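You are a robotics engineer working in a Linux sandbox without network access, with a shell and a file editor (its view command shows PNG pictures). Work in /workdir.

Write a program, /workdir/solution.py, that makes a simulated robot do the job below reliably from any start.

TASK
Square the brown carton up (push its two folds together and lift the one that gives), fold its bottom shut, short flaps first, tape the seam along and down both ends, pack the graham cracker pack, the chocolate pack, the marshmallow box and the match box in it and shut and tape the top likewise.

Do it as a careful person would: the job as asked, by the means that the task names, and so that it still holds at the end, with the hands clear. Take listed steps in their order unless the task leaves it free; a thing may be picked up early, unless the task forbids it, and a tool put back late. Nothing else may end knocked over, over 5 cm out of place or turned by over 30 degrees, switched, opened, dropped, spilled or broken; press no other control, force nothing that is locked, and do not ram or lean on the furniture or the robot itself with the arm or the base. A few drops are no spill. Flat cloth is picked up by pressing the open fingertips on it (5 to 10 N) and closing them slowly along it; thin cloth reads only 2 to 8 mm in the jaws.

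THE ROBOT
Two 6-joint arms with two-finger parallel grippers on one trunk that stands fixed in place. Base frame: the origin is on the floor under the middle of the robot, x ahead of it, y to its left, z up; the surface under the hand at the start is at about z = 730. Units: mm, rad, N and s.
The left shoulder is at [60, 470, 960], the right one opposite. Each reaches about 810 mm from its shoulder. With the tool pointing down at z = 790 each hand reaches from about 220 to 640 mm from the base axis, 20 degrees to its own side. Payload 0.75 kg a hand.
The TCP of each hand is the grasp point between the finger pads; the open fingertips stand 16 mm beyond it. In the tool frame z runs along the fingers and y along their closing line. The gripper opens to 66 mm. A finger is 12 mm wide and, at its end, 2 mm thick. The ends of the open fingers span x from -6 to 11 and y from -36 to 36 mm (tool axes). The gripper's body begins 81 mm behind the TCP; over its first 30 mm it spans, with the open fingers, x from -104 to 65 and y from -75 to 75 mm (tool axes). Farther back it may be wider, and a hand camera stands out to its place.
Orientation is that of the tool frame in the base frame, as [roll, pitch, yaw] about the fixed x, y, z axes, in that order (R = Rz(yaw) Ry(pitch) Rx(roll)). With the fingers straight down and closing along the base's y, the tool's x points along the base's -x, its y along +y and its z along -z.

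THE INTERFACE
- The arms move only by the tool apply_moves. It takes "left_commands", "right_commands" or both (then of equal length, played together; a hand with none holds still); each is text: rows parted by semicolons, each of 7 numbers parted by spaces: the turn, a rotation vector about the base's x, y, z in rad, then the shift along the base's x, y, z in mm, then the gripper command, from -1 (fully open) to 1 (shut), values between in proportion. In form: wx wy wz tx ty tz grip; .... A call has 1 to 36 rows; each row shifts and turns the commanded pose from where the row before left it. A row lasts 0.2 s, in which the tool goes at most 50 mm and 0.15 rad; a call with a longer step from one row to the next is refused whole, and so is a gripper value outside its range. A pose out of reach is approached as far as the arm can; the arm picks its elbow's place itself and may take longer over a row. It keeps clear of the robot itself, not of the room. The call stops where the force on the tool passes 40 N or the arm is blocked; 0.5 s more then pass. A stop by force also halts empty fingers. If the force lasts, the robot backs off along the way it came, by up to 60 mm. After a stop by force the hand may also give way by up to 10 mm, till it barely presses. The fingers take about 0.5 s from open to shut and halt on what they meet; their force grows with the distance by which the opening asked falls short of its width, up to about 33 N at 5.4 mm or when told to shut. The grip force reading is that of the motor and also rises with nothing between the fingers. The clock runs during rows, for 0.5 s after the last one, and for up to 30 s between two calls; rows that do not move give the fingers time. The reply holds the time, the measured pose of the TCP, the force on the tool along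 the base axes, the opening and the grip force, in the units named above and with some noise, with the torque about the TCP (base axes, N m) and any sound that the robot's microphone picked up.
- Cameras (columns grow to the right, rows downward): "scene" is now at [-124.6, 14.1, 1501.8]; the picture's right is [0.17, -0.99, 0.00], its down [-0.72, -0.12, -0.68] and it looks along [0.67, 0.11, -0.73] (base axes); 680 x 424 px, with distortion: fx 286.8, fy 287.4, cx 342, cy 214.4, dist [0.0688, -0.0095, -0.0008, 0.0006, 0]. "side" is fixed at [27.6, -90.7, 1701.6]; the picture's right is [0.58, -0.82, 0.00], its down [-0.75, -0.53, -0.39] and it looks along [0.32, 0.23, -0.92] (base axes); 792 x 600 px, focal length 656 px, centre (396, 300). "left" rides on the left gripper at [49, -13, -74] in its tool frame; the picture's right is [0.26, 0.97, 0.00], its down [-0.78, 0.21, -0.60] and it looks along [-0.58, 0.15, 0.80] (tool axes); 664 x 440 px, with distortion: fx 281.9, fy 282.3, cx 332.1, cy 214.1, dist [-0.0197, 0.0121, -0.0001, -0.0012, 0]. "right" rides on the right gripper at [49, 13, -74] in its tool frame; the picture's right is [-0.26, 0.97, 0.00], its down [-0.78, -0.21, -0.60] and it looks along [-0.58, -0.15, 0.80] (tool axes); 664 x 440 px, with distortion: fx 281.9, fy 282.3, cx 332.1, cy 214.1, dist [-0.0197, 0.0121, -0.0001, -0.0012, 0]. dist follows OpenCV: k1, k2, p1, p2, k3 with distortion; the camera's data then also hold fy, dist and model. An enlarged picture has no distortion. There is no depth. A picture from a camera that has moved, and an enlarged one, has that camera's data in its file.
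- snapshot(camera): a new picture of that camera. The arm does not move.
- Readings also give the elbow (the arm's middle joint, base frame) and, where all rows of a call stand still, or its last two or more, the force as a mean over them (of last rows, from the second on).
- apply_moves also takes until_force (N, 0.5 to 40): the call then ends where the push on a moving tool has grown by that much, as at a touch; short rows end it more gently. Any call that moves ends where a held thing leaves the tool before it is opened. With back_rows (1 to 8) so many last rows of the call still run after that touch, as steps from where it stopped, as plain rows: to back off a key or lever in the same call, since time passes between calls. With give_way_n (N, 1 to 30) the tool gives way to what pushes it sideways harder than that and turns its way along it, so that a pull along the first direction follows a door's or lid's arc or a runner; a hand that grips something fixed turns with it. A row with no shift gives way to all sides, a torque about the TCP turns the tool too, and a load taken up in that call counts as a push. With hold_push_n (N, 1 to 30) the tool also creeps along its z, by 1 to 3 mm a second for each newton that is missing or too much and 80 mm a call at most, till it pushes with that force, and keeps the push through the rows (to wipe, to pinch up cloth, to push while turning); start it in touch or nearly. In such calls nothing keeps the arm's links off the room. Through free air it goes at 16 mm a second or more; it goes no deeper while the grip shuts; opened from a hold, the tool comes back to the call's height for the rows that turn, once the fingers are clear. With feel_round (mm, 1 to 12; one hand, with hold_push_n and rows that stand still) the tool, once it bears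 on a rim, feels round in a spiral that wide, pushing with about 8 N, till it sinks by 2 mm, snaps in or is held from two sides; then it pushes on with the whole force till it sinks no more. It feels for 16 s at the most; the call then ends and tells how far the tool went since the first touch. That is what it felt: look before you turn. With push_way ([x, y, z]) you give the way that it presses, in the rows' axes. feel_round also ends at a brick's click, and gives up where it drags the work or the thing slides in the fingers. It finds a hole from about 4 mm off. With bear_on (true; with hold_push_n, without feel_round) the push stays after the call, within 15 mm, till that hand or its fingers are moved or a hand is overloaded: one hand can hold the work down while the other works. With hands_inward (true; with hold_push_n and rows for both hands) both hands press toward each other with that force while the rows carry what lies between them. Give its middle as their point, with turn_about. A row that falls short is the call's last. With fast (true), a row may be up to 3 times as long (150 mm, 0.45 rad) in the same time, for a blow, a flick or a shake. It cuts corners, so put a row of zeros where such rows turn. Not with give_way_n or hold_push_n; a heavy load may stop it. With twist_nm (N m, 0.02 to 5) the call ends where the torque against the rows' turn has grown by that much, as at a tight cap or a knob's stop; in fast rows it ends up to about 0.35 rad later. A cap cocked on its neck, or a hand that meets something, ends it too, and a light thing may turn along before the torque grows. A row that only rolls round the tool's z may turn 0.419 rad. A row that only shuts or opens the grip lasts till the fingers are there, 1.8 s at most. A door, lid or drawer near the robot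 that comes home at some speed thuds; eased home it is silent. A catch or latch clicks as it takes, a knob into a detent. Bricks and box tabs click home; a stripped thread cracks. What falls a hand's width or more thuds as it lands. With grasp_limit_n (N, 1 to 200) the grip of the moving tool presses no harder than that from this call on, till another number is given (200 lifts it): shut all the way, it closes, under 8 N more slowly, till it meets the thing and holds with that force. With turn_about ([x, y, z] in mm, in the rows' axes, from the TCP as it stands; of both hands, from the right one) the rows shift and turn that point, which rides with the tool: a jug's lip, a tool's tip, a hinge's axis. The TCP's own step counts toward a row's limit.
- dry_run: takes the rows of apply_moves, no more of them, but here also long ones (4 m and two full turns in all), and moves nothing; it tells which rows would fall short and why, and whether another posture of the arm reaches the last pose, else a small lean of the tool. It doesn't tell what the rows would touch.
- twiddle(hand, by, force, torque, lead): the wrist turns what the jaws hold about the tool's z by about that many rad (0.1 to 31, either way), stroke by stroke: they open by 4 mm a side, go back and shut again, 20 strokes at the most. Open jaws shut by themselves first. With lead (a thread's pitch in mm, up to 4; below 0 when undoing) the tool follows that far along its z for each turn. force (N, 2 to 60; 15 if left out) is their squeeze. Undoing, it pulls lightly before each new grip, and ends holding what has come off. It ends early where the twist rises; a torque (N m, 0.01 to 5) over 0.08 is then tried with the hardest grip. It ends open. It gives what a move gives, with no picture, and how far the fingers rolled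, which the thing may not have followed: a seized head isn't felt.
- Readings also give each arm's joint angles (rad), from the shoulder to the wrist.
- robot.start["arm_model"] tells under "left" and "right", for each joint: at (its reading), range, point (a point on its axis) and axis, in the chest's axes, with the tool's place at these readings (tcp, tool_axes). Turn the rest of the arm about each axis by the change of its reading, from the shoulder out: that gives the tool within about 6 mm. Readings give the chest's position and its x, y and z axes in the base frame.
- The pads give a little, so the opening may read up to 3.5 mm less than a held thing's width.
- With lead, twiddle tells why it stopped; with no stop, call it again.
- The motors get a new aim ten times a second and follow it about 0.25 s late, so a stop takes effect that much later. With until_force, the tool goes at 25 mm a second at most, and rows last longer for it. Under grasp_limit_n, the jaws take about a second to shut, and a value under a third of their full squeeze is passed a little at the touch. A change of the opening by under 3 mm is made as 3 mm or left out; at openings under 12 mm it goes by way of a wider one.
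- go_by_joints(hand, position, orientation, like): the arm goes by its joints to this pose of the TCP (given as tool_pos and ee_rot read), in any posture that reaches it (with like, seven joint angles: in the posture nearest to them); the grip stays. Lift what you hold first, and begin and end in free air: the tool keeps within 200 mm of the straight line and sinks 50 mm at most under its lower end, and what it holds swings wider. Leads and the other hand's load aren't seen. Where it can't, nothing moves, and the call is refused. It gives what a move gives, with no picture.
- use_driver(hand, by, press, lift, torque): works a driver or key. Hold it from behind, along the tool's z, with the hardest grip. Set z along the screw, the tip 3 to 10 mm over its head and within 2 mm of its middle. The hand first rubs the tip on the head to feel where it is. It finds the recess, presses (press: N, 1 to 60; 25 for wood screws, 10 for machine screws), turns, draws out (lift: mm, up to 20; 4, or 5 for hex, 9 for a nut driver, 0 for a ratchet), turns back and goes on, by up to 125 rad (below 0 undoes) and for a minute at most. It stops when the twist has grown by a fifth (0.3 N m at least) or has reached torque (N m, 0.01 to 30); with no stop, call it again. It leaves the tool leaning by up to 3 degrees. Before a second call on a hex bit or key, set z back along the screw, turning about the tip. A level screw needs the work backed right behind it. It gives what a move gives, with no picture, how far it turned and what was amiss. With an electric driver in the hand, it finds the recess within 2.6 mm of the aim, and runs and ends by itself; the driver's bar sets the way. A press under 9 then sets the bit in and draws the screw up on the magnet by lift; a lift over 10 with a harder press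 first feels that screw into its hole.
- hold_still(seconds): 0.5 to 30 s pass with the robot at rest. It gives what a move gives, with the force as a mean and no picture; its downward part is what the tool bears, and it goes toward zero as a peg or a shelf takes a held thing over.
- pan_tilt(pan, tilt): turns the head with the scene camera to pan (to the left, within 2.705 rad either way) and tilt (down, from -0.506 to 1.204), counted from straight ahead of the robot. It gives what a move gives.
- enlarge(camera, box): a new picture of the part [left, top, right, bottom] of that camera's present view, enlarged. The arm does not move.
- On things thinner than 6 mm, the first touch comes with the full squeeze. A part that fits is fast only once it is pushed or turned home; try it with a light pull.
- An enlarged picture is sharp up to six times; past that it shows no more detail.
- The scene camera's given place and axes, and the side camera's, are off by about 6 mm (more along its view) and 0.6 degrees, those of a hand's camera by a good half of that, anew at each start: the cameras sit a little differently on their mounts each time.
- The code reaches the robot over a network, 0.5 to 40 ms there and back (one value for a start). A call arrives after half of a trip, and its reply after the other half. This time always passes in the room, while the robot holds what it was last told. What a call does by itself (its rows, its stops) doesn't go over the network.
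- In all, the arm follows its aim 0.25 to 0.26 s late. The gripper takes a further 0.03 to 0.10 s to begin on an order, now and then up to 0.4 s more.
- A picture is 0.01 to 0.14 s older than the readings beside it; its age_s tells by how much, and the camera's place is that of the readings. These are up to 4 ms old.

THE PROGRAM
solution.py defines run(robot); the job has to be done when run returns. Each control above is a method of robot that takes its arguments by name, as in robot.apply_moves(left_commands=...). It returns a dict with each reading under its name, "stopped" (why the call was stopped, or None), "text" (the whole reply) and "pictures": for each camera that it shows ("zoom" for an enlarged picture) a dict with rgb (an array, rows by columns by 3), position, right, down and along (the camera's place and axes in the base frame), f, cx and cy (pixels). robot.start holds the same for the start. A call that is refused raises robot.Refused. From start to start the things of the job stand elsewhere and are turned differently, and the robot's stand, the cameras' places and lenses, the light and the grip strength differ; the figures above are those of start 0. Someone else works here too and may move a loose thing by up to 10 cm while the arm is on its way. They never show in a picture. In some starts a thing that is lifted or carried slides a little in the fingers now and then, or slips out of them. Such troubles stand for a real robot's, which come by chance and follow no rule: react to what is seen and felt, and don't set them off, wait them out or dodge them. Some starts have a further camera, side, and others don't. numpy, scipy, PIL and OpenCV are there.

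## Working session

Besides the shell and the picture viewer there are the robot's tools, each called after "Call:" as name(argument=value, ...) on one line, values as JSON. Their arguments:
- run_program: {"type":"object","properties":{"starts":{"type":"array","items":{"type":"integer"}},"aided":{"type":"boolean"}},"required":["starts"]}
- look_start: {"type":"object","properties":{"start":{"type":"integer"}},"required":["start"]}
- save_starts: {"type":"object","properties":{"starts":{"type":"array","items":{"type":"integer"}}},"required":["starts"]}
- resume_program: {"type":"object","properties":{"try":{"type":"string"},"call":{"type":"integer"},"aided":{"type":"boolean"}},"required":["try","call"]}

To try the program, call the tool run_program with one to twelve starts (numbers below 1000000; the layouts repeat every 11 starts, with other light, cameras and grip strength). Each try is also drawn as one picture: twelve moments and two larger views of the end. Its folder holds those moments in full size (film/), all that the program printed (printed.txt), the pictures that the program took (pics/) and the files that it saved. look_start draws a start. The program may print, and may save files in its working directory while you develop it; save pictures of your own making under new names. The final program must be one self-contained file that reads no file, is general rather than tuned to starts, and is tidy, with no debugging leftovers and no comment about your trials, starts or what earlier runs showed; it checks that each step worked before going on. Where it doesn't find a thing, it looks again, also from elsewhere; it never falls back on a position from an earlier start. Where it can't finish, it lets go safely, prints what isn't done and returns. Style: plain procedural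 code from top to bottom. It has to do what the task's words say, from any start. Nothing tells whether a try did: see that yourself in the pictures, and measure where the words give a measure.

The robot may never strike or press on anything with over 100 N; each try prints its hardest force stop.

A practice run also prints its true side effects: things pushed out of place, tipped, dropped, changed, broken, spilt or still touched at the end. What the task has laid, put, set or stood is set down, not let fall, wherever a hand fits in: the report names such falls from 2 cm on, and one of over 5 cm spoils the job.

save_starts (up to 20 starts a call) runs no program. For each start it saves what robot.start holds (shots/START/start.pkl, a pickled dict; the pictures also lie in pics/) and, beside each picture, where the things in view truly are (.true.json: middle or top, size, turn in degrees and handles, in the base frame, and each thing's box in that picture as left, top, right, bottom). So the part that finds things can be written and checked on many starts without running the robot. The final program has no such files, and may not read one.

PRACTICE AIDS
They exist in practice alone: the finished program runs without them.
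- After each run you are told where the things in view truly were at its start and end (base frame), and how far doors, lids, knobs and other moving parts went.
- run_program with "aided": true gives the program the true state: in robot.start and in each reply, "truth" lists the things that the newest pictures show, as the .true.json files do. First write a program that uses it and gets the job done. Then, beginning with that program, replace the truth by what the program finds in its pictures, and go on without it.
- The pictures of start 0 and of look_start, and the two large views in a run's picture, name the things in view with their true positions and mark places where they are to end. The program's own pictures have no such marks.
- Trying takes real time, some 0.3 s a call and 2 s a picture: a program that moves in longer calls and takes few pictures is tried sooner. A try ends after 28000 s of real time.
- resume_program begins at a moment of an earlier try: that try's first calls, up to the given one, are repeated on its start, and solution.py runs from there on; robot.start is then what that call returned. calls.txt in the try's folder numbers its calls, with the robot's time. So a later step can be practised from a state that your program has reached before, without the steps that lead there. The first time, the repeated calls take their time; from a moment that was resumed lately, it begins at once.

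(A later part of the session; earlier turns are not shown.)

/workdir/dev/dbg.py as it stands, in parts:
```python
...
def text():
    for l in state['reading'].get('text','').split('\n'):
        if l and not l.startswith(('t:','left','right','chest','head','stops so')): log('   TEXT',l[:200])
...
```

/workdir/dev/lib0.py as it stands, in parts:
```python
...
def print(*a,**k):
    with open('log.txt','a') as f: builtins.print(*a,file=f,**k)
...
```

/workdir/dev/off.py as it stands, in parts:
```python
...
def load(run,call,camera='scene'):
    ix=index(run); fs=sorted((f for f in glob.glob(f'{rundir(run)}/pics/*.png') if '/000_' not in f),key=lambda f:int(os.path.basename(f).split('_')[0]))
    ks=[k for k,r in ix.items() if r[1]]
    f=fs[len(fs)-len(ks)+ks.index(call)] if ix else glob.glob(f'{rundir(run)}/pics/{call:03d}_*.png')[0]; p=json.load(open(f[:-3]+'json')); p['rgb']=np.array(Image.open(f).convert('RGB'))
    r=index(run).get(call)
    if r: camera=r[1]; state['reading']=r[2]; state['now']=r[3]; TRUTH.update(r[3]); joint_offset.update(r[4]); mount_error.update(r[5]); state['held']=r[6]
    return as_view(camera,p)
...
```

View /workdir/dev/m_203.png

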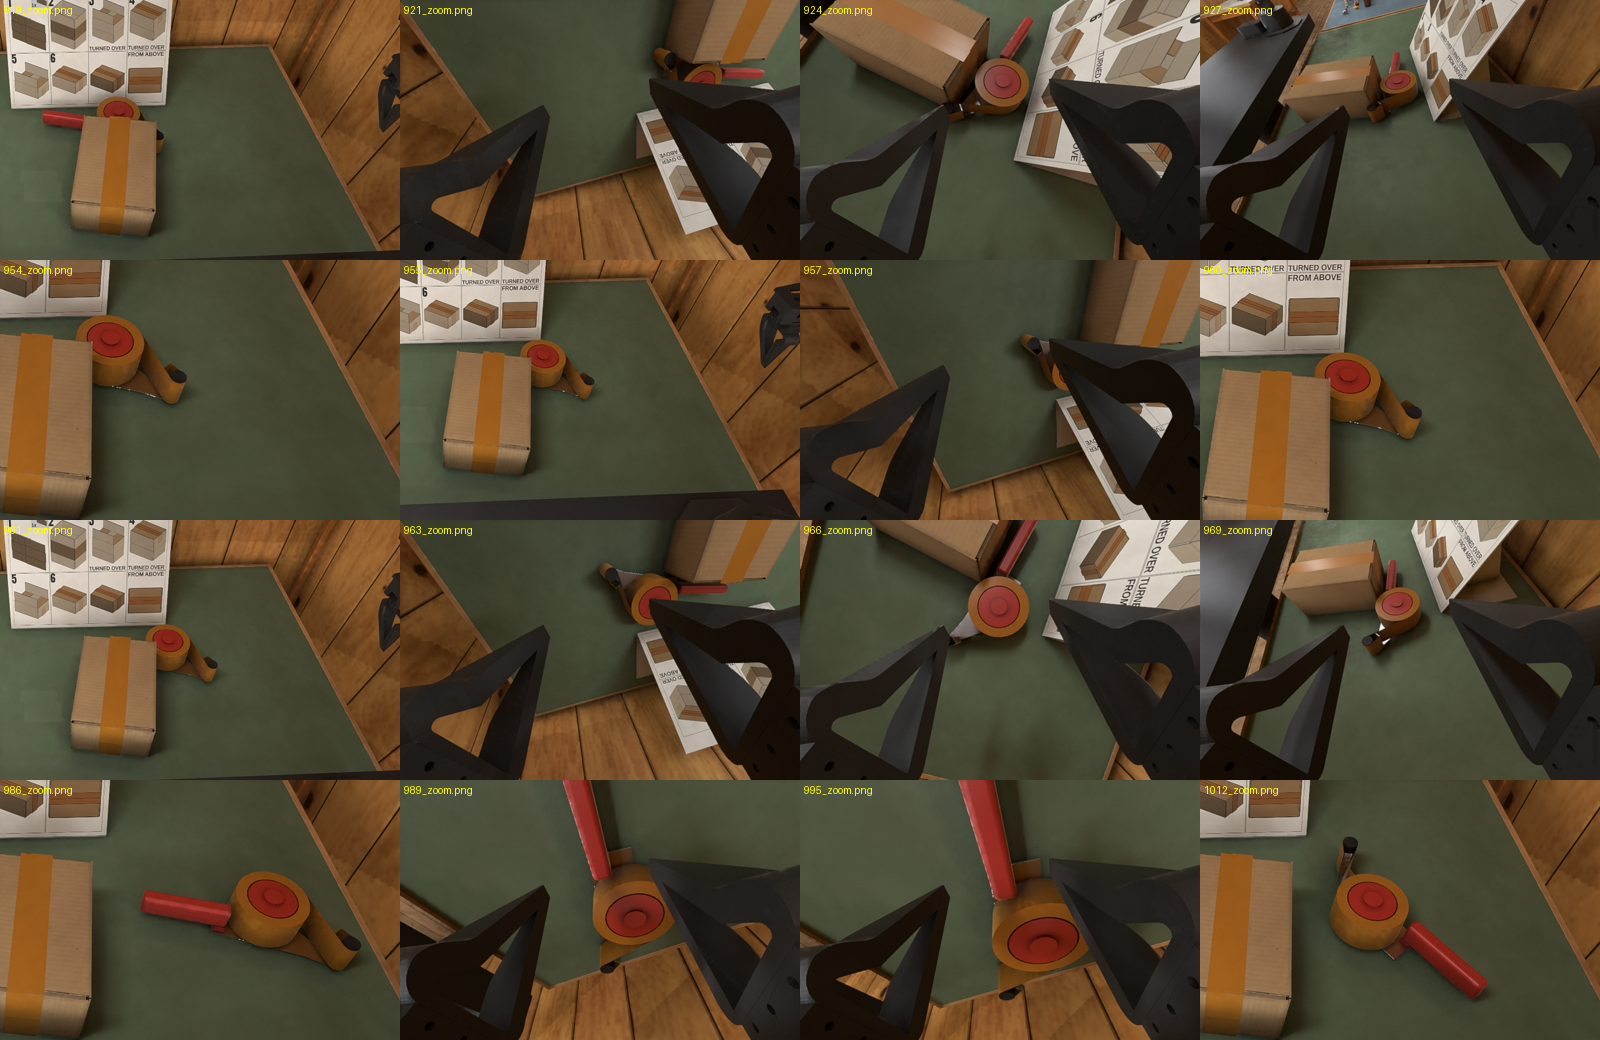

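```bash
cd /workdir && cat runs/122_start203/pics/909_zoom.json | head -c 600; echo; cat > dev/seams.py <<'E'
#!/usr/bin/env python3
# montage of the last top/near-end and far-end views of both seams
import sys,glob,os,json
import numpy as np
from PIL import Image, ImageDraw
def views(d):
    fs=sorted(glob.glob(d+'/pics/*_zoom.json'),key=lambda f:int(os.path.basename(f).split('_')[0])); out={}
    for i,f in enumerate(fs):
        j=json.load(open(f)); p=np.array(j['position']); a=np.array(j['along'])
        if p[0]>480 and a[0]<-0.3 and a[1]>0.3 and -420<p[1]<-170 and a[2]>-0.8 and i>25:
            out['bottom' if p[2]>985 else 'top']=(fs[i-1][:-5]+'.png',f[:-5]+'.png')
    return out
ds=[d for a in sys.argv[2:] for d in sorted(glob.glob('/workdir/runs/'+a))]
W,H=400,260
im=Image.new('RGB',(4*W,len(ds)*H))
for r,d in enumerate(ds):
    v=views(d)
    for c,(k,i) in enumerate((('bottom',0),('bottom',1),('top',0),('top',1))):
        if k in v:
            a=Image.open(v[k][i]).convert('RGB').resize((W,H),Image.LANCZOS); ImageDraw.Draw(a).text((4,4),f"{os.path.basename(d)} {k} {os.path.basename(v[k][i])}",fill='yellow'); im.paste(a,(c*W,r*H))
im.save(sys.argv[1])
E
python3 dev/seams.py dev/m_a.png '122_start20[0-3]'; python3 dev/seams.py dev/m_b.png '122_start20[4-7]'; python3 dev/seams.py dev/m_c.png '122_start20[89]' '122_start21*'
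```

```text
{"position": [611.2, -231.5, 952.8], "right": [0.7601, -0.2275, -0.6087], "down": [-0.4078, -0.8963, -0.1741], "along": [-0.506, 0.3806, -0.7741], "f": 280.5, "cx": 330.6, "cy": 214.2, "age_s": 0.05}
```

View /workdir/dev/m_a.png

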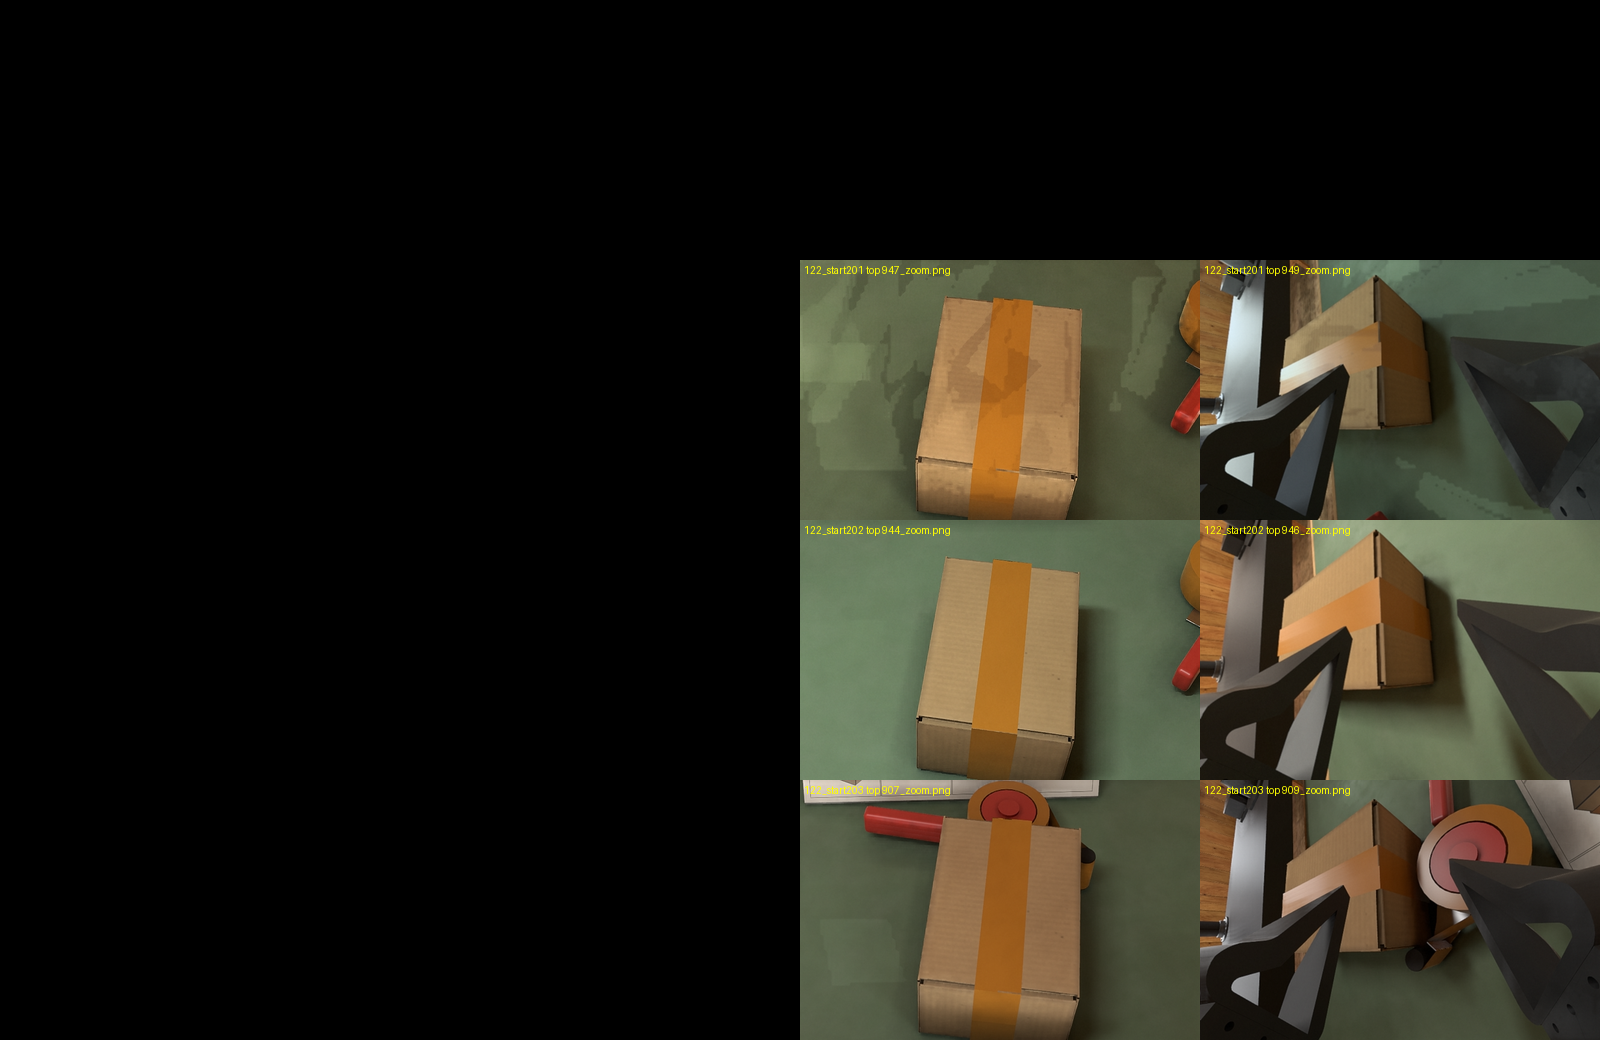

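View /workdir/dev/m_b.png

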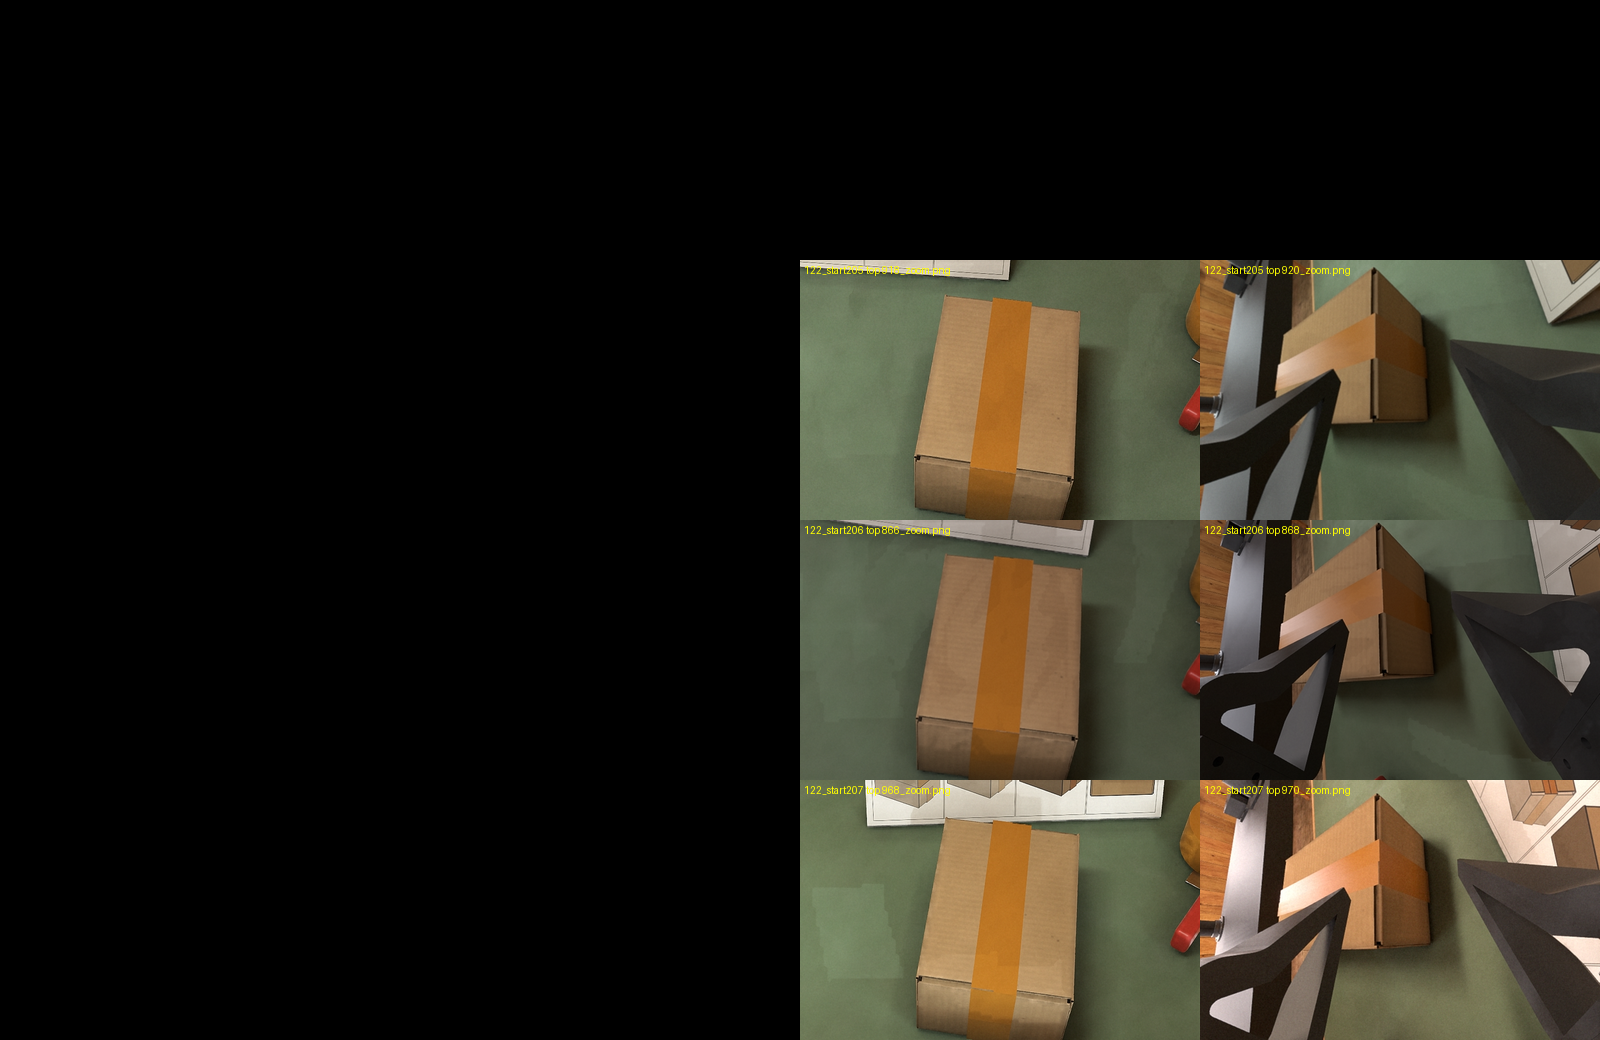

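View /workdir/dev/m_c.png

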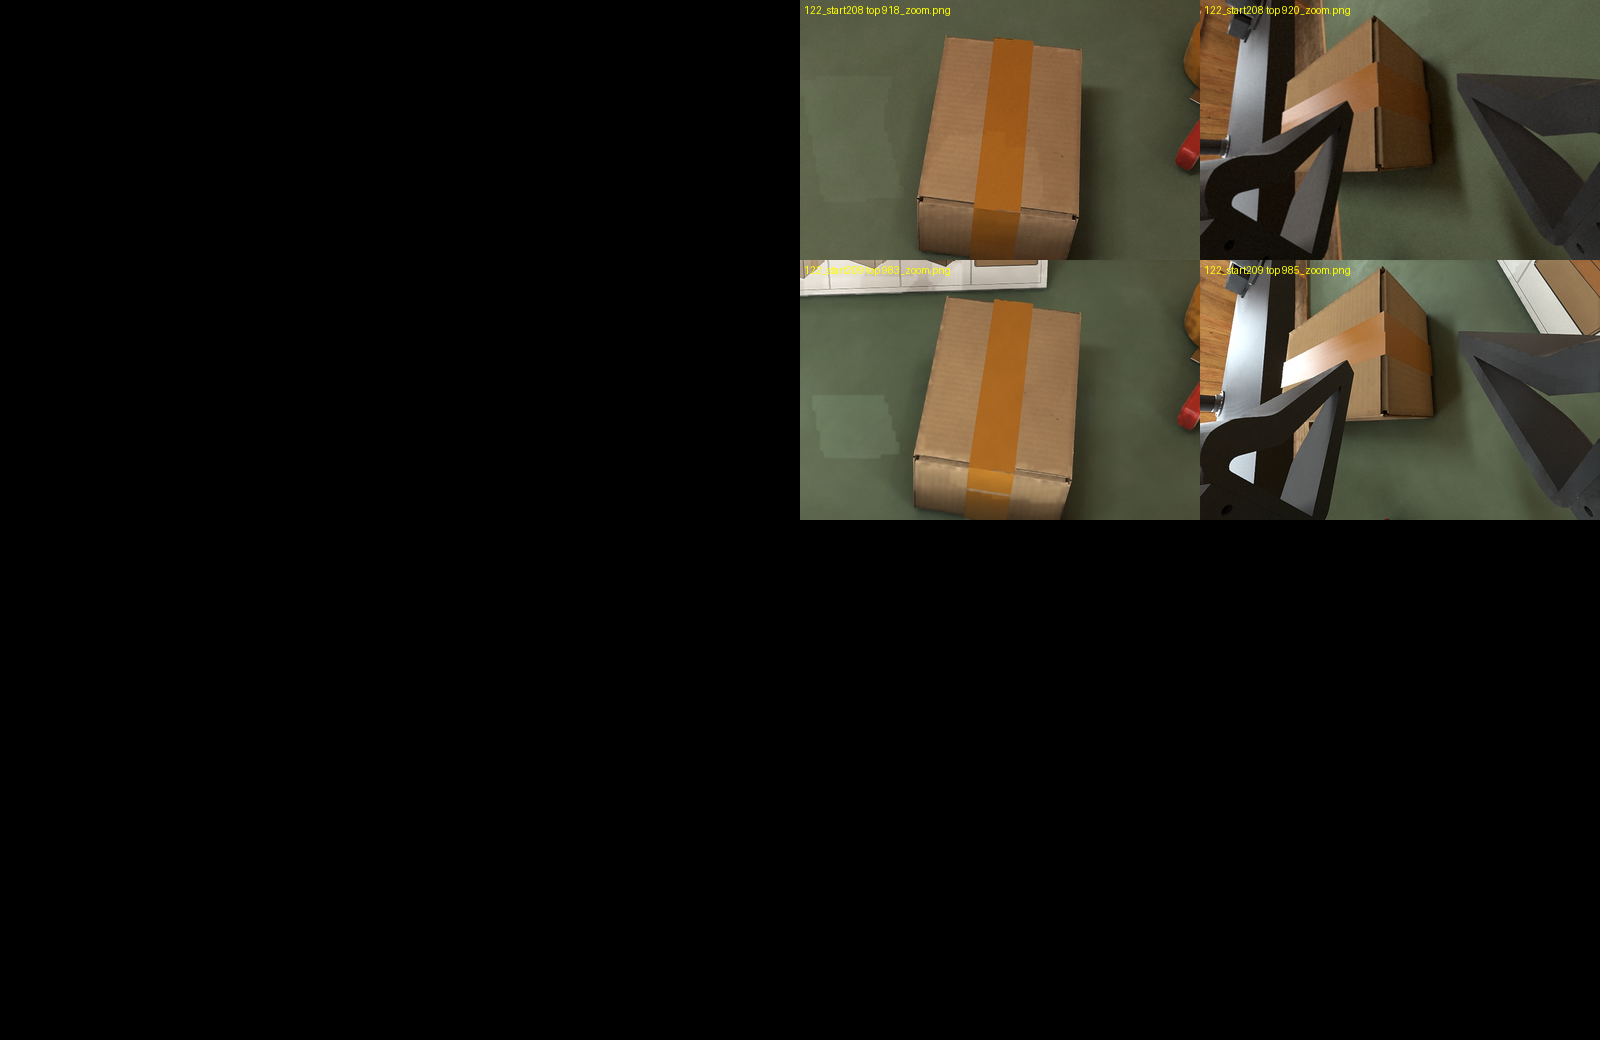

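```bash
cd /workdir && for d in runs/122_*; do echo "$d $(ls $d/pics/*.png | wc -l) $(ls $d/pics | grep png | sort -n | head -3 | tr '\n' ' ')"; done; python3 - <<'E'
import glob,os,json,numpy as np
for s in (200,204,210,211,201):
    d=f'runs/122_start{s}'
    print(s)
    fs=sorted(glob.glob(d+'/pics/*.json'),key=lambda f:int(os.path.basename(f).split('_')[0]))
    for f in fs:
        j=json.load(open(f)); p=np.array(j['position']); a=np.array(j['along'])
        if p[0]>480 and a[0]<-0.2 and p[1]<-100 and p[1]>-350: print('  ',os.path.basename(f),p,a)
E
```

```text
runs/122_start200 192 000_left.png 000_right.png 000_scene.png 
runs/122_start201 131 000_left.png 000_right.png 000_scene.png 
runs/122_start202 130 000_left.png 000_right.png 000_scene.png 
runs/122_start203 143 000_left.png 000_right.png 000_scene.png 
runs/122_start204 131 000_left.png 000_right.png 000_scene.png 
runs/122_start205 127 000_left.png 000_right.png 000_scene.png 
runs/122_start206 122 000_left.png 000_right.png 000_scene.png 
runs/122_start207 131 000_left.png 000_right.png 000_scene.png 
runs/122_start208 127 000_left.png 000_right.png 000_scene.png 
runs/122_start209 136 000_left.png 000_right.png 000_scene.png 
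runs/122_start210 128 000_left.png 000_right.png 000_scene.png 
runs/122_start211 138 000_left.png 000_right.png 000_scene.png 
200
   660_zoom.json [ 566.9 -240.8 1010.9] [-0.4395  0.2911 -0.8498]
   1138_zoom.json [ 599.6 -235.   935.1] [-0.5413  0.2928 -0.7882]
   1238_zoom.json [ 601.2 -240.2  933.6] [-0.5422  0.2858 -0.7902]
204
   433_zoom.json [ 560.  -246.1 1024.1] [-0.3644  0.3566 -0.8603]
   946_zoom.json [ 601.9 -253.7  951.8] [-0.4804  0.312  -0.8197]
210
   474_zoom.json [ 555.3 -232.  1009.9] [-0.3933  0.2726 -0.8781]
   988_zoom.json [ 587.2 -225.   933.2] [-0.4912  0.2502 -0.8343]
211
   542_zoom.json [ 553.6 -241.7 1015.3] [-0.4378  0.2878 -0.8517]
   1021_zoom.json [ 589.9 -233.4  935.5] [-0.5487  0.2913 -0.7837]
201
   474_zoom.json [ 569.1 -238.2 1027.6] [-0.4042  0.3523 -0.8442]
   949_zoom.json [ 611.7 -240.3  948.6] [-0.4965  0.3501 -0.7942]
```

```bash
cd /workdir && sed -i 's/if p\[0\]>480 and a\[0\]<-0.3 and a\[1\]>0.3 and -420<p\[1\]<-170 and a\[2\]>-0.8 and i>25:/if p[0]>520 and a[0]<-0.3 and a[1]>0.2 and -330<p[1]<-170 and p[2]<1050 and i>25:/' dev/seams.py && python3 dev/seams.py dev/m_a.png '122_start20[0-3]'; python3 dev/seams.py dev/m_b.png '122_start20[4-7]'; python3 dev/seams.py dev/m_c.png '122_start20[89]' '122_start21*'
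```

```text
(no output)
```

View /workdir/dev/m_a.png

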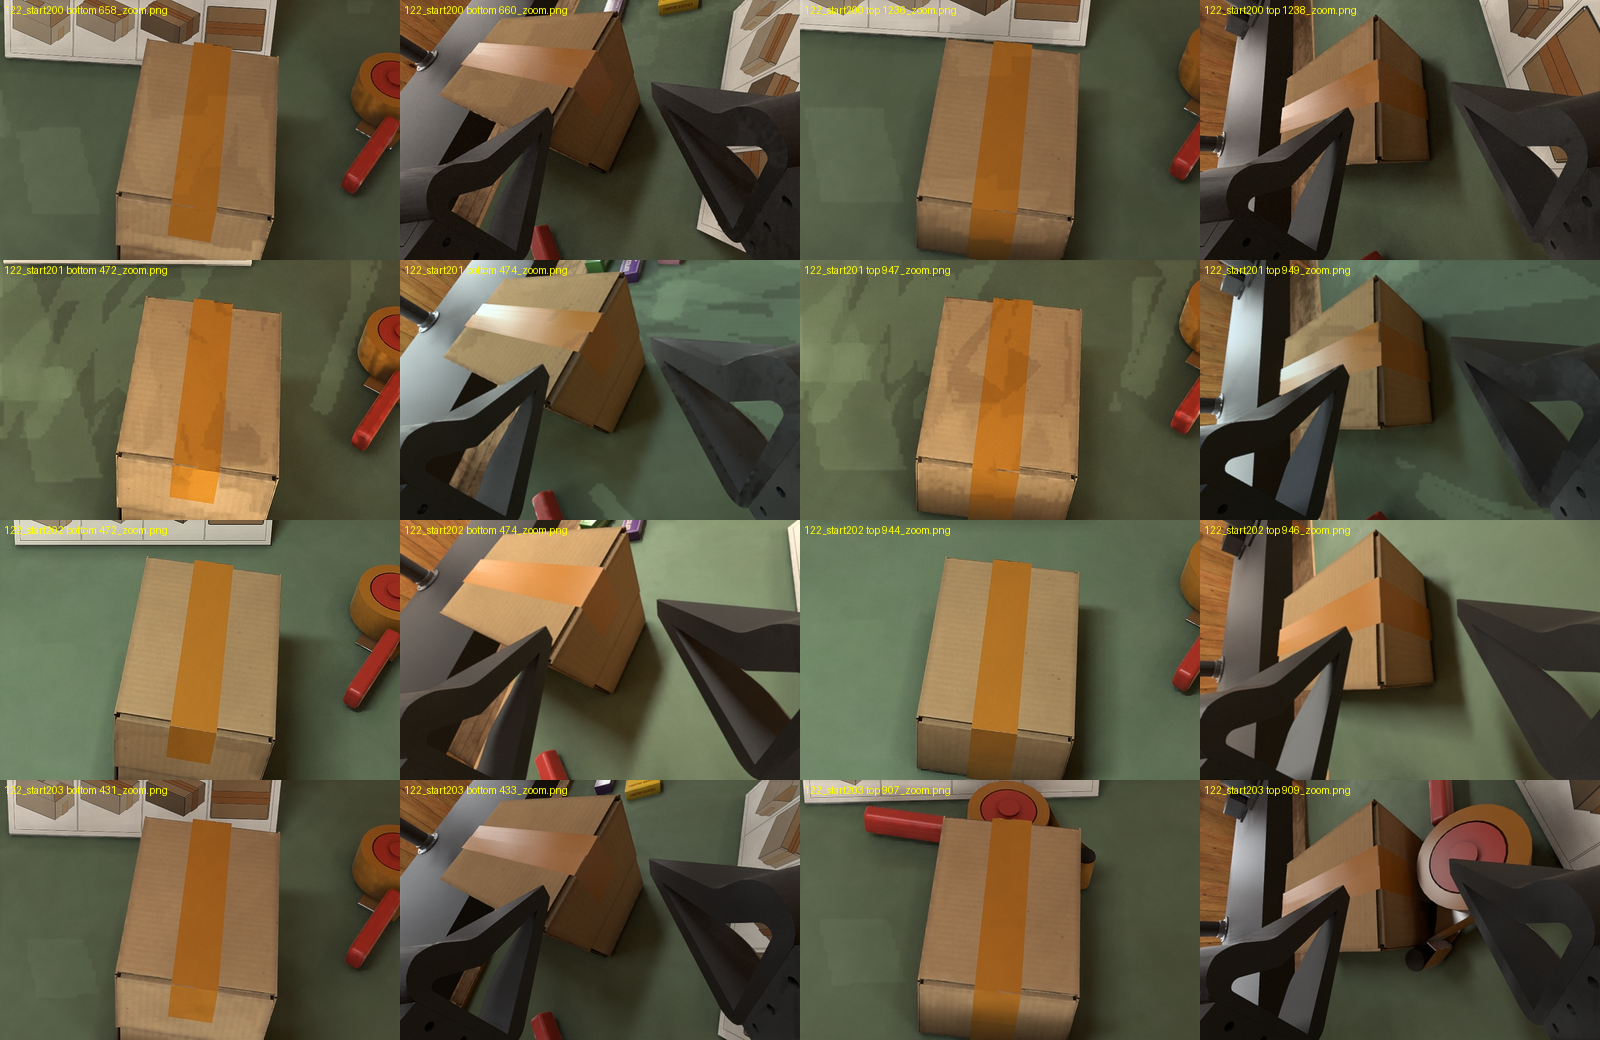

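View /workdir/dev/m_b.png

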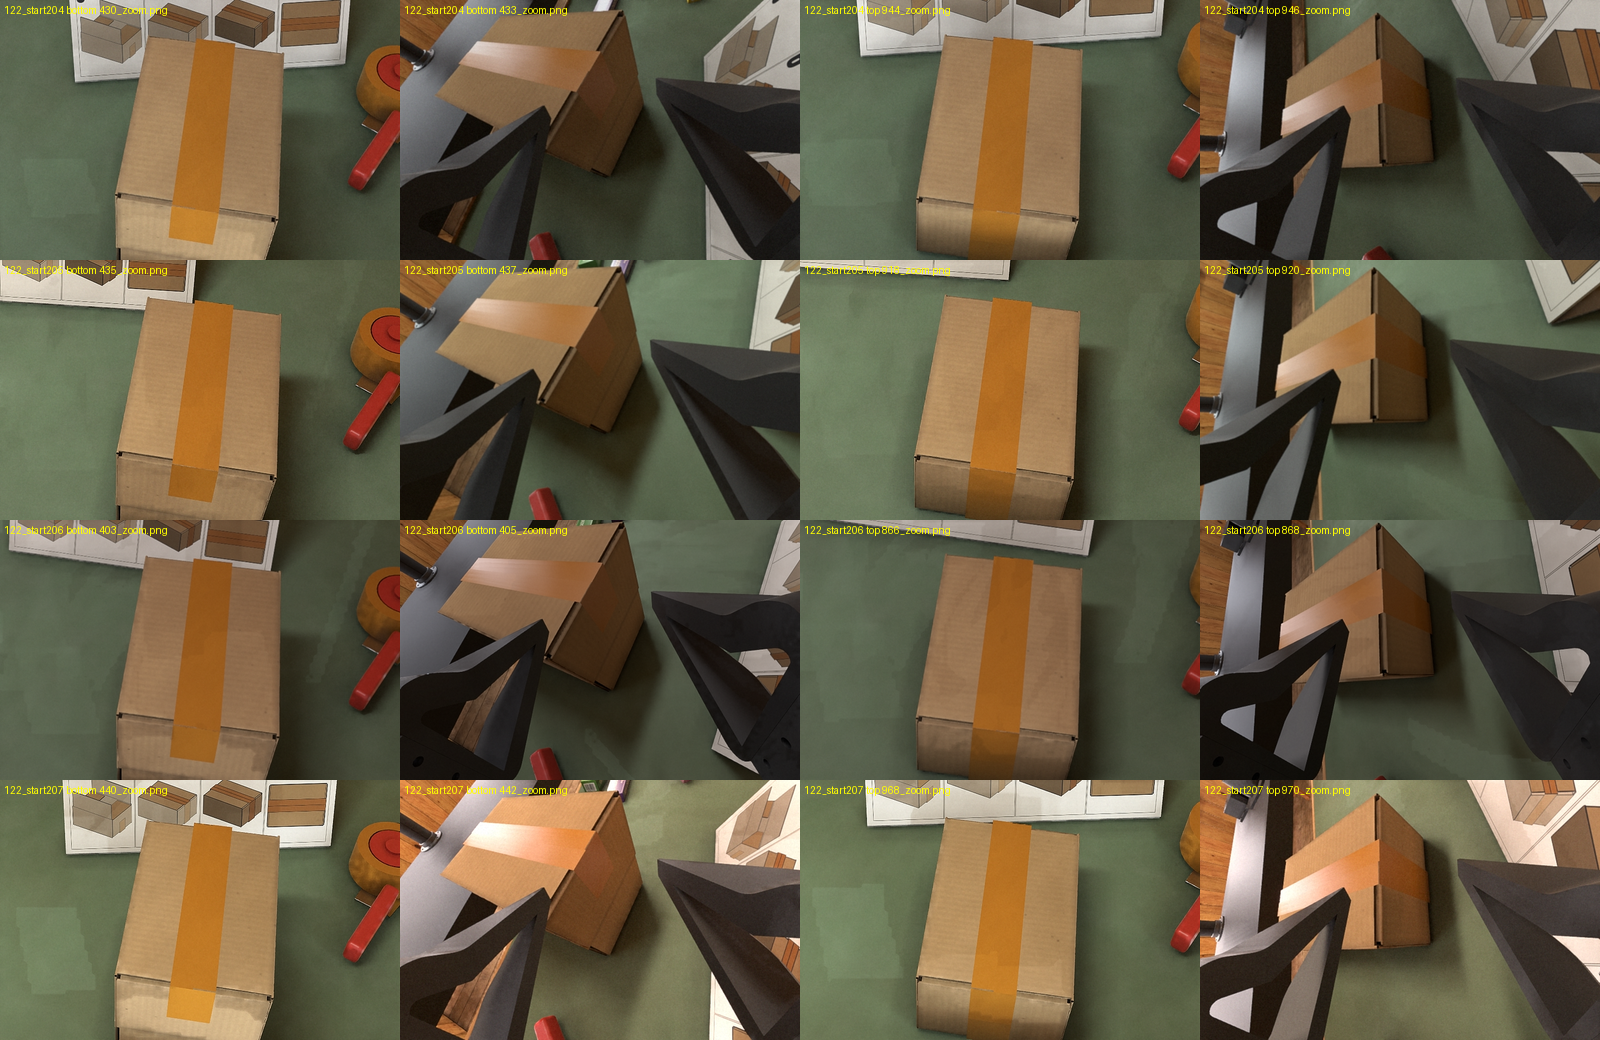

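View /workdir/dev/m_c.png

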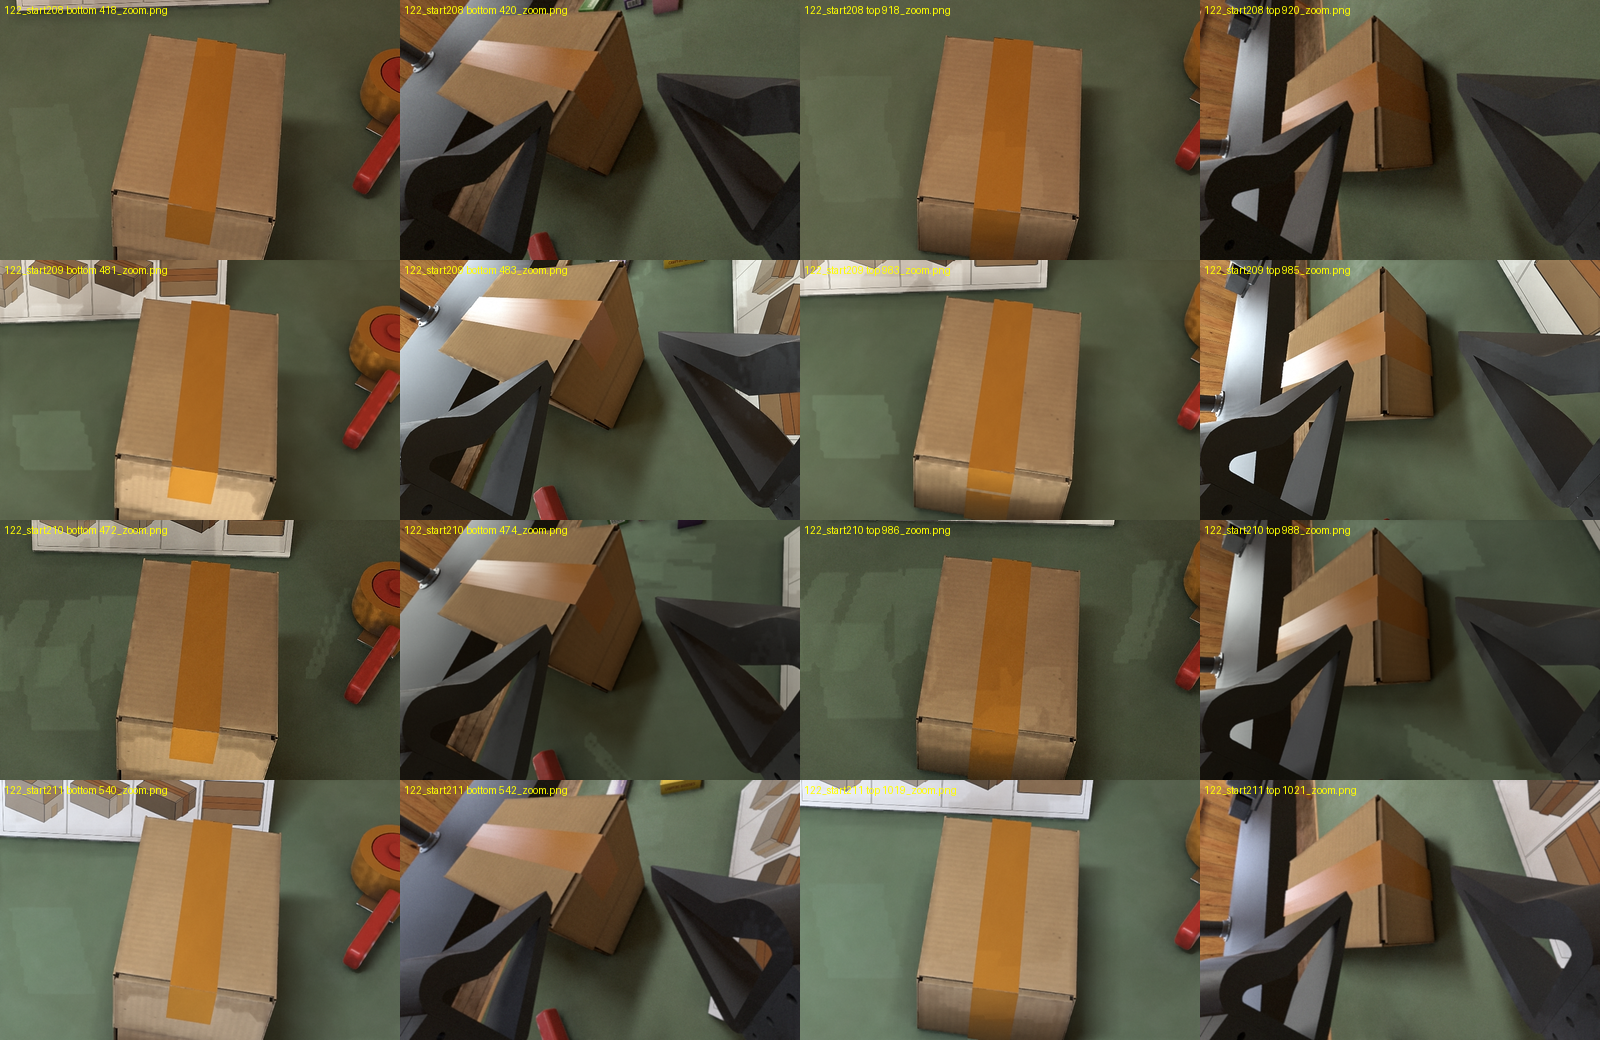

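```bash
cd /workdir && python3 - <<'E'
from PIL import Image, ImageDraw
import glob,os
im=Image.new('RGB',(1600,1000))
a=Image.open('runs/122_start203/pics/909_zoom.png').convert('RGB'); w,h=a.size
im.paste(a.crop((int(w*.3),0,int(w*.75),int(h*.75))).resize((540,500),Image.LANCZOS).point(lambda v:min(255,int(v*1.5))),(0,0))
a=Image.open('runs/122_start203/pics/969_zoom.png').convert('RGB'); w,h=a.size
im.paste(a.crop((int(w*.3),0,int(w*.65),int(h*.5))).resize((530,500),Image.LANCZOS).point(lambda v:min(255,int(v*1.5))),(540,0))
a=Image.open('runs/122_start203/pics/927_zoom.png').convert('RGB'); w,h=a.size
im.paste(a.crop((int(w*.25),int(h*.1),int(w*.6),int(h*.6))).resize((530,500),Image.LANCZOS).point(lambda v:min(255,int(v*1.5))),(1070,0))
fs=sorted(glob.glob('runs/122_start201/film/*.png'))
im.paste(Image.open(fs[0]).convert('RGB').resize((800,500)),(0,500)); im.paste(Image.open(fs[-1]).convert('RGB').resize((800,500)),(800,500))
im.save('dev/m_a.png')
fs=sorted(glob.glob('runs/122_start200/pics/*.png'),key=lambda f:int(os.path.basename(f).split('_')[0]))
fs=[f for f in fs if 60<int(os.path.basename(f).split('_')[0])<600]
print(len(fs))
W,H=200,130
im=Image.new('RGB',(8*W,(len(fs)+7)//8*H))
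for i,f in enumerate(fs):
    a=Image.open(f).convert('RGB').resize((W,H),Image.LANCZOS); ImageDraw.Draw(a).text((2,2),os.path.basename(f)[:-9],fill='yellow'); im.paste(a,(i%8*W,i//8*H))
im.save('dev/m_b.png')
E
```

```text
87
```

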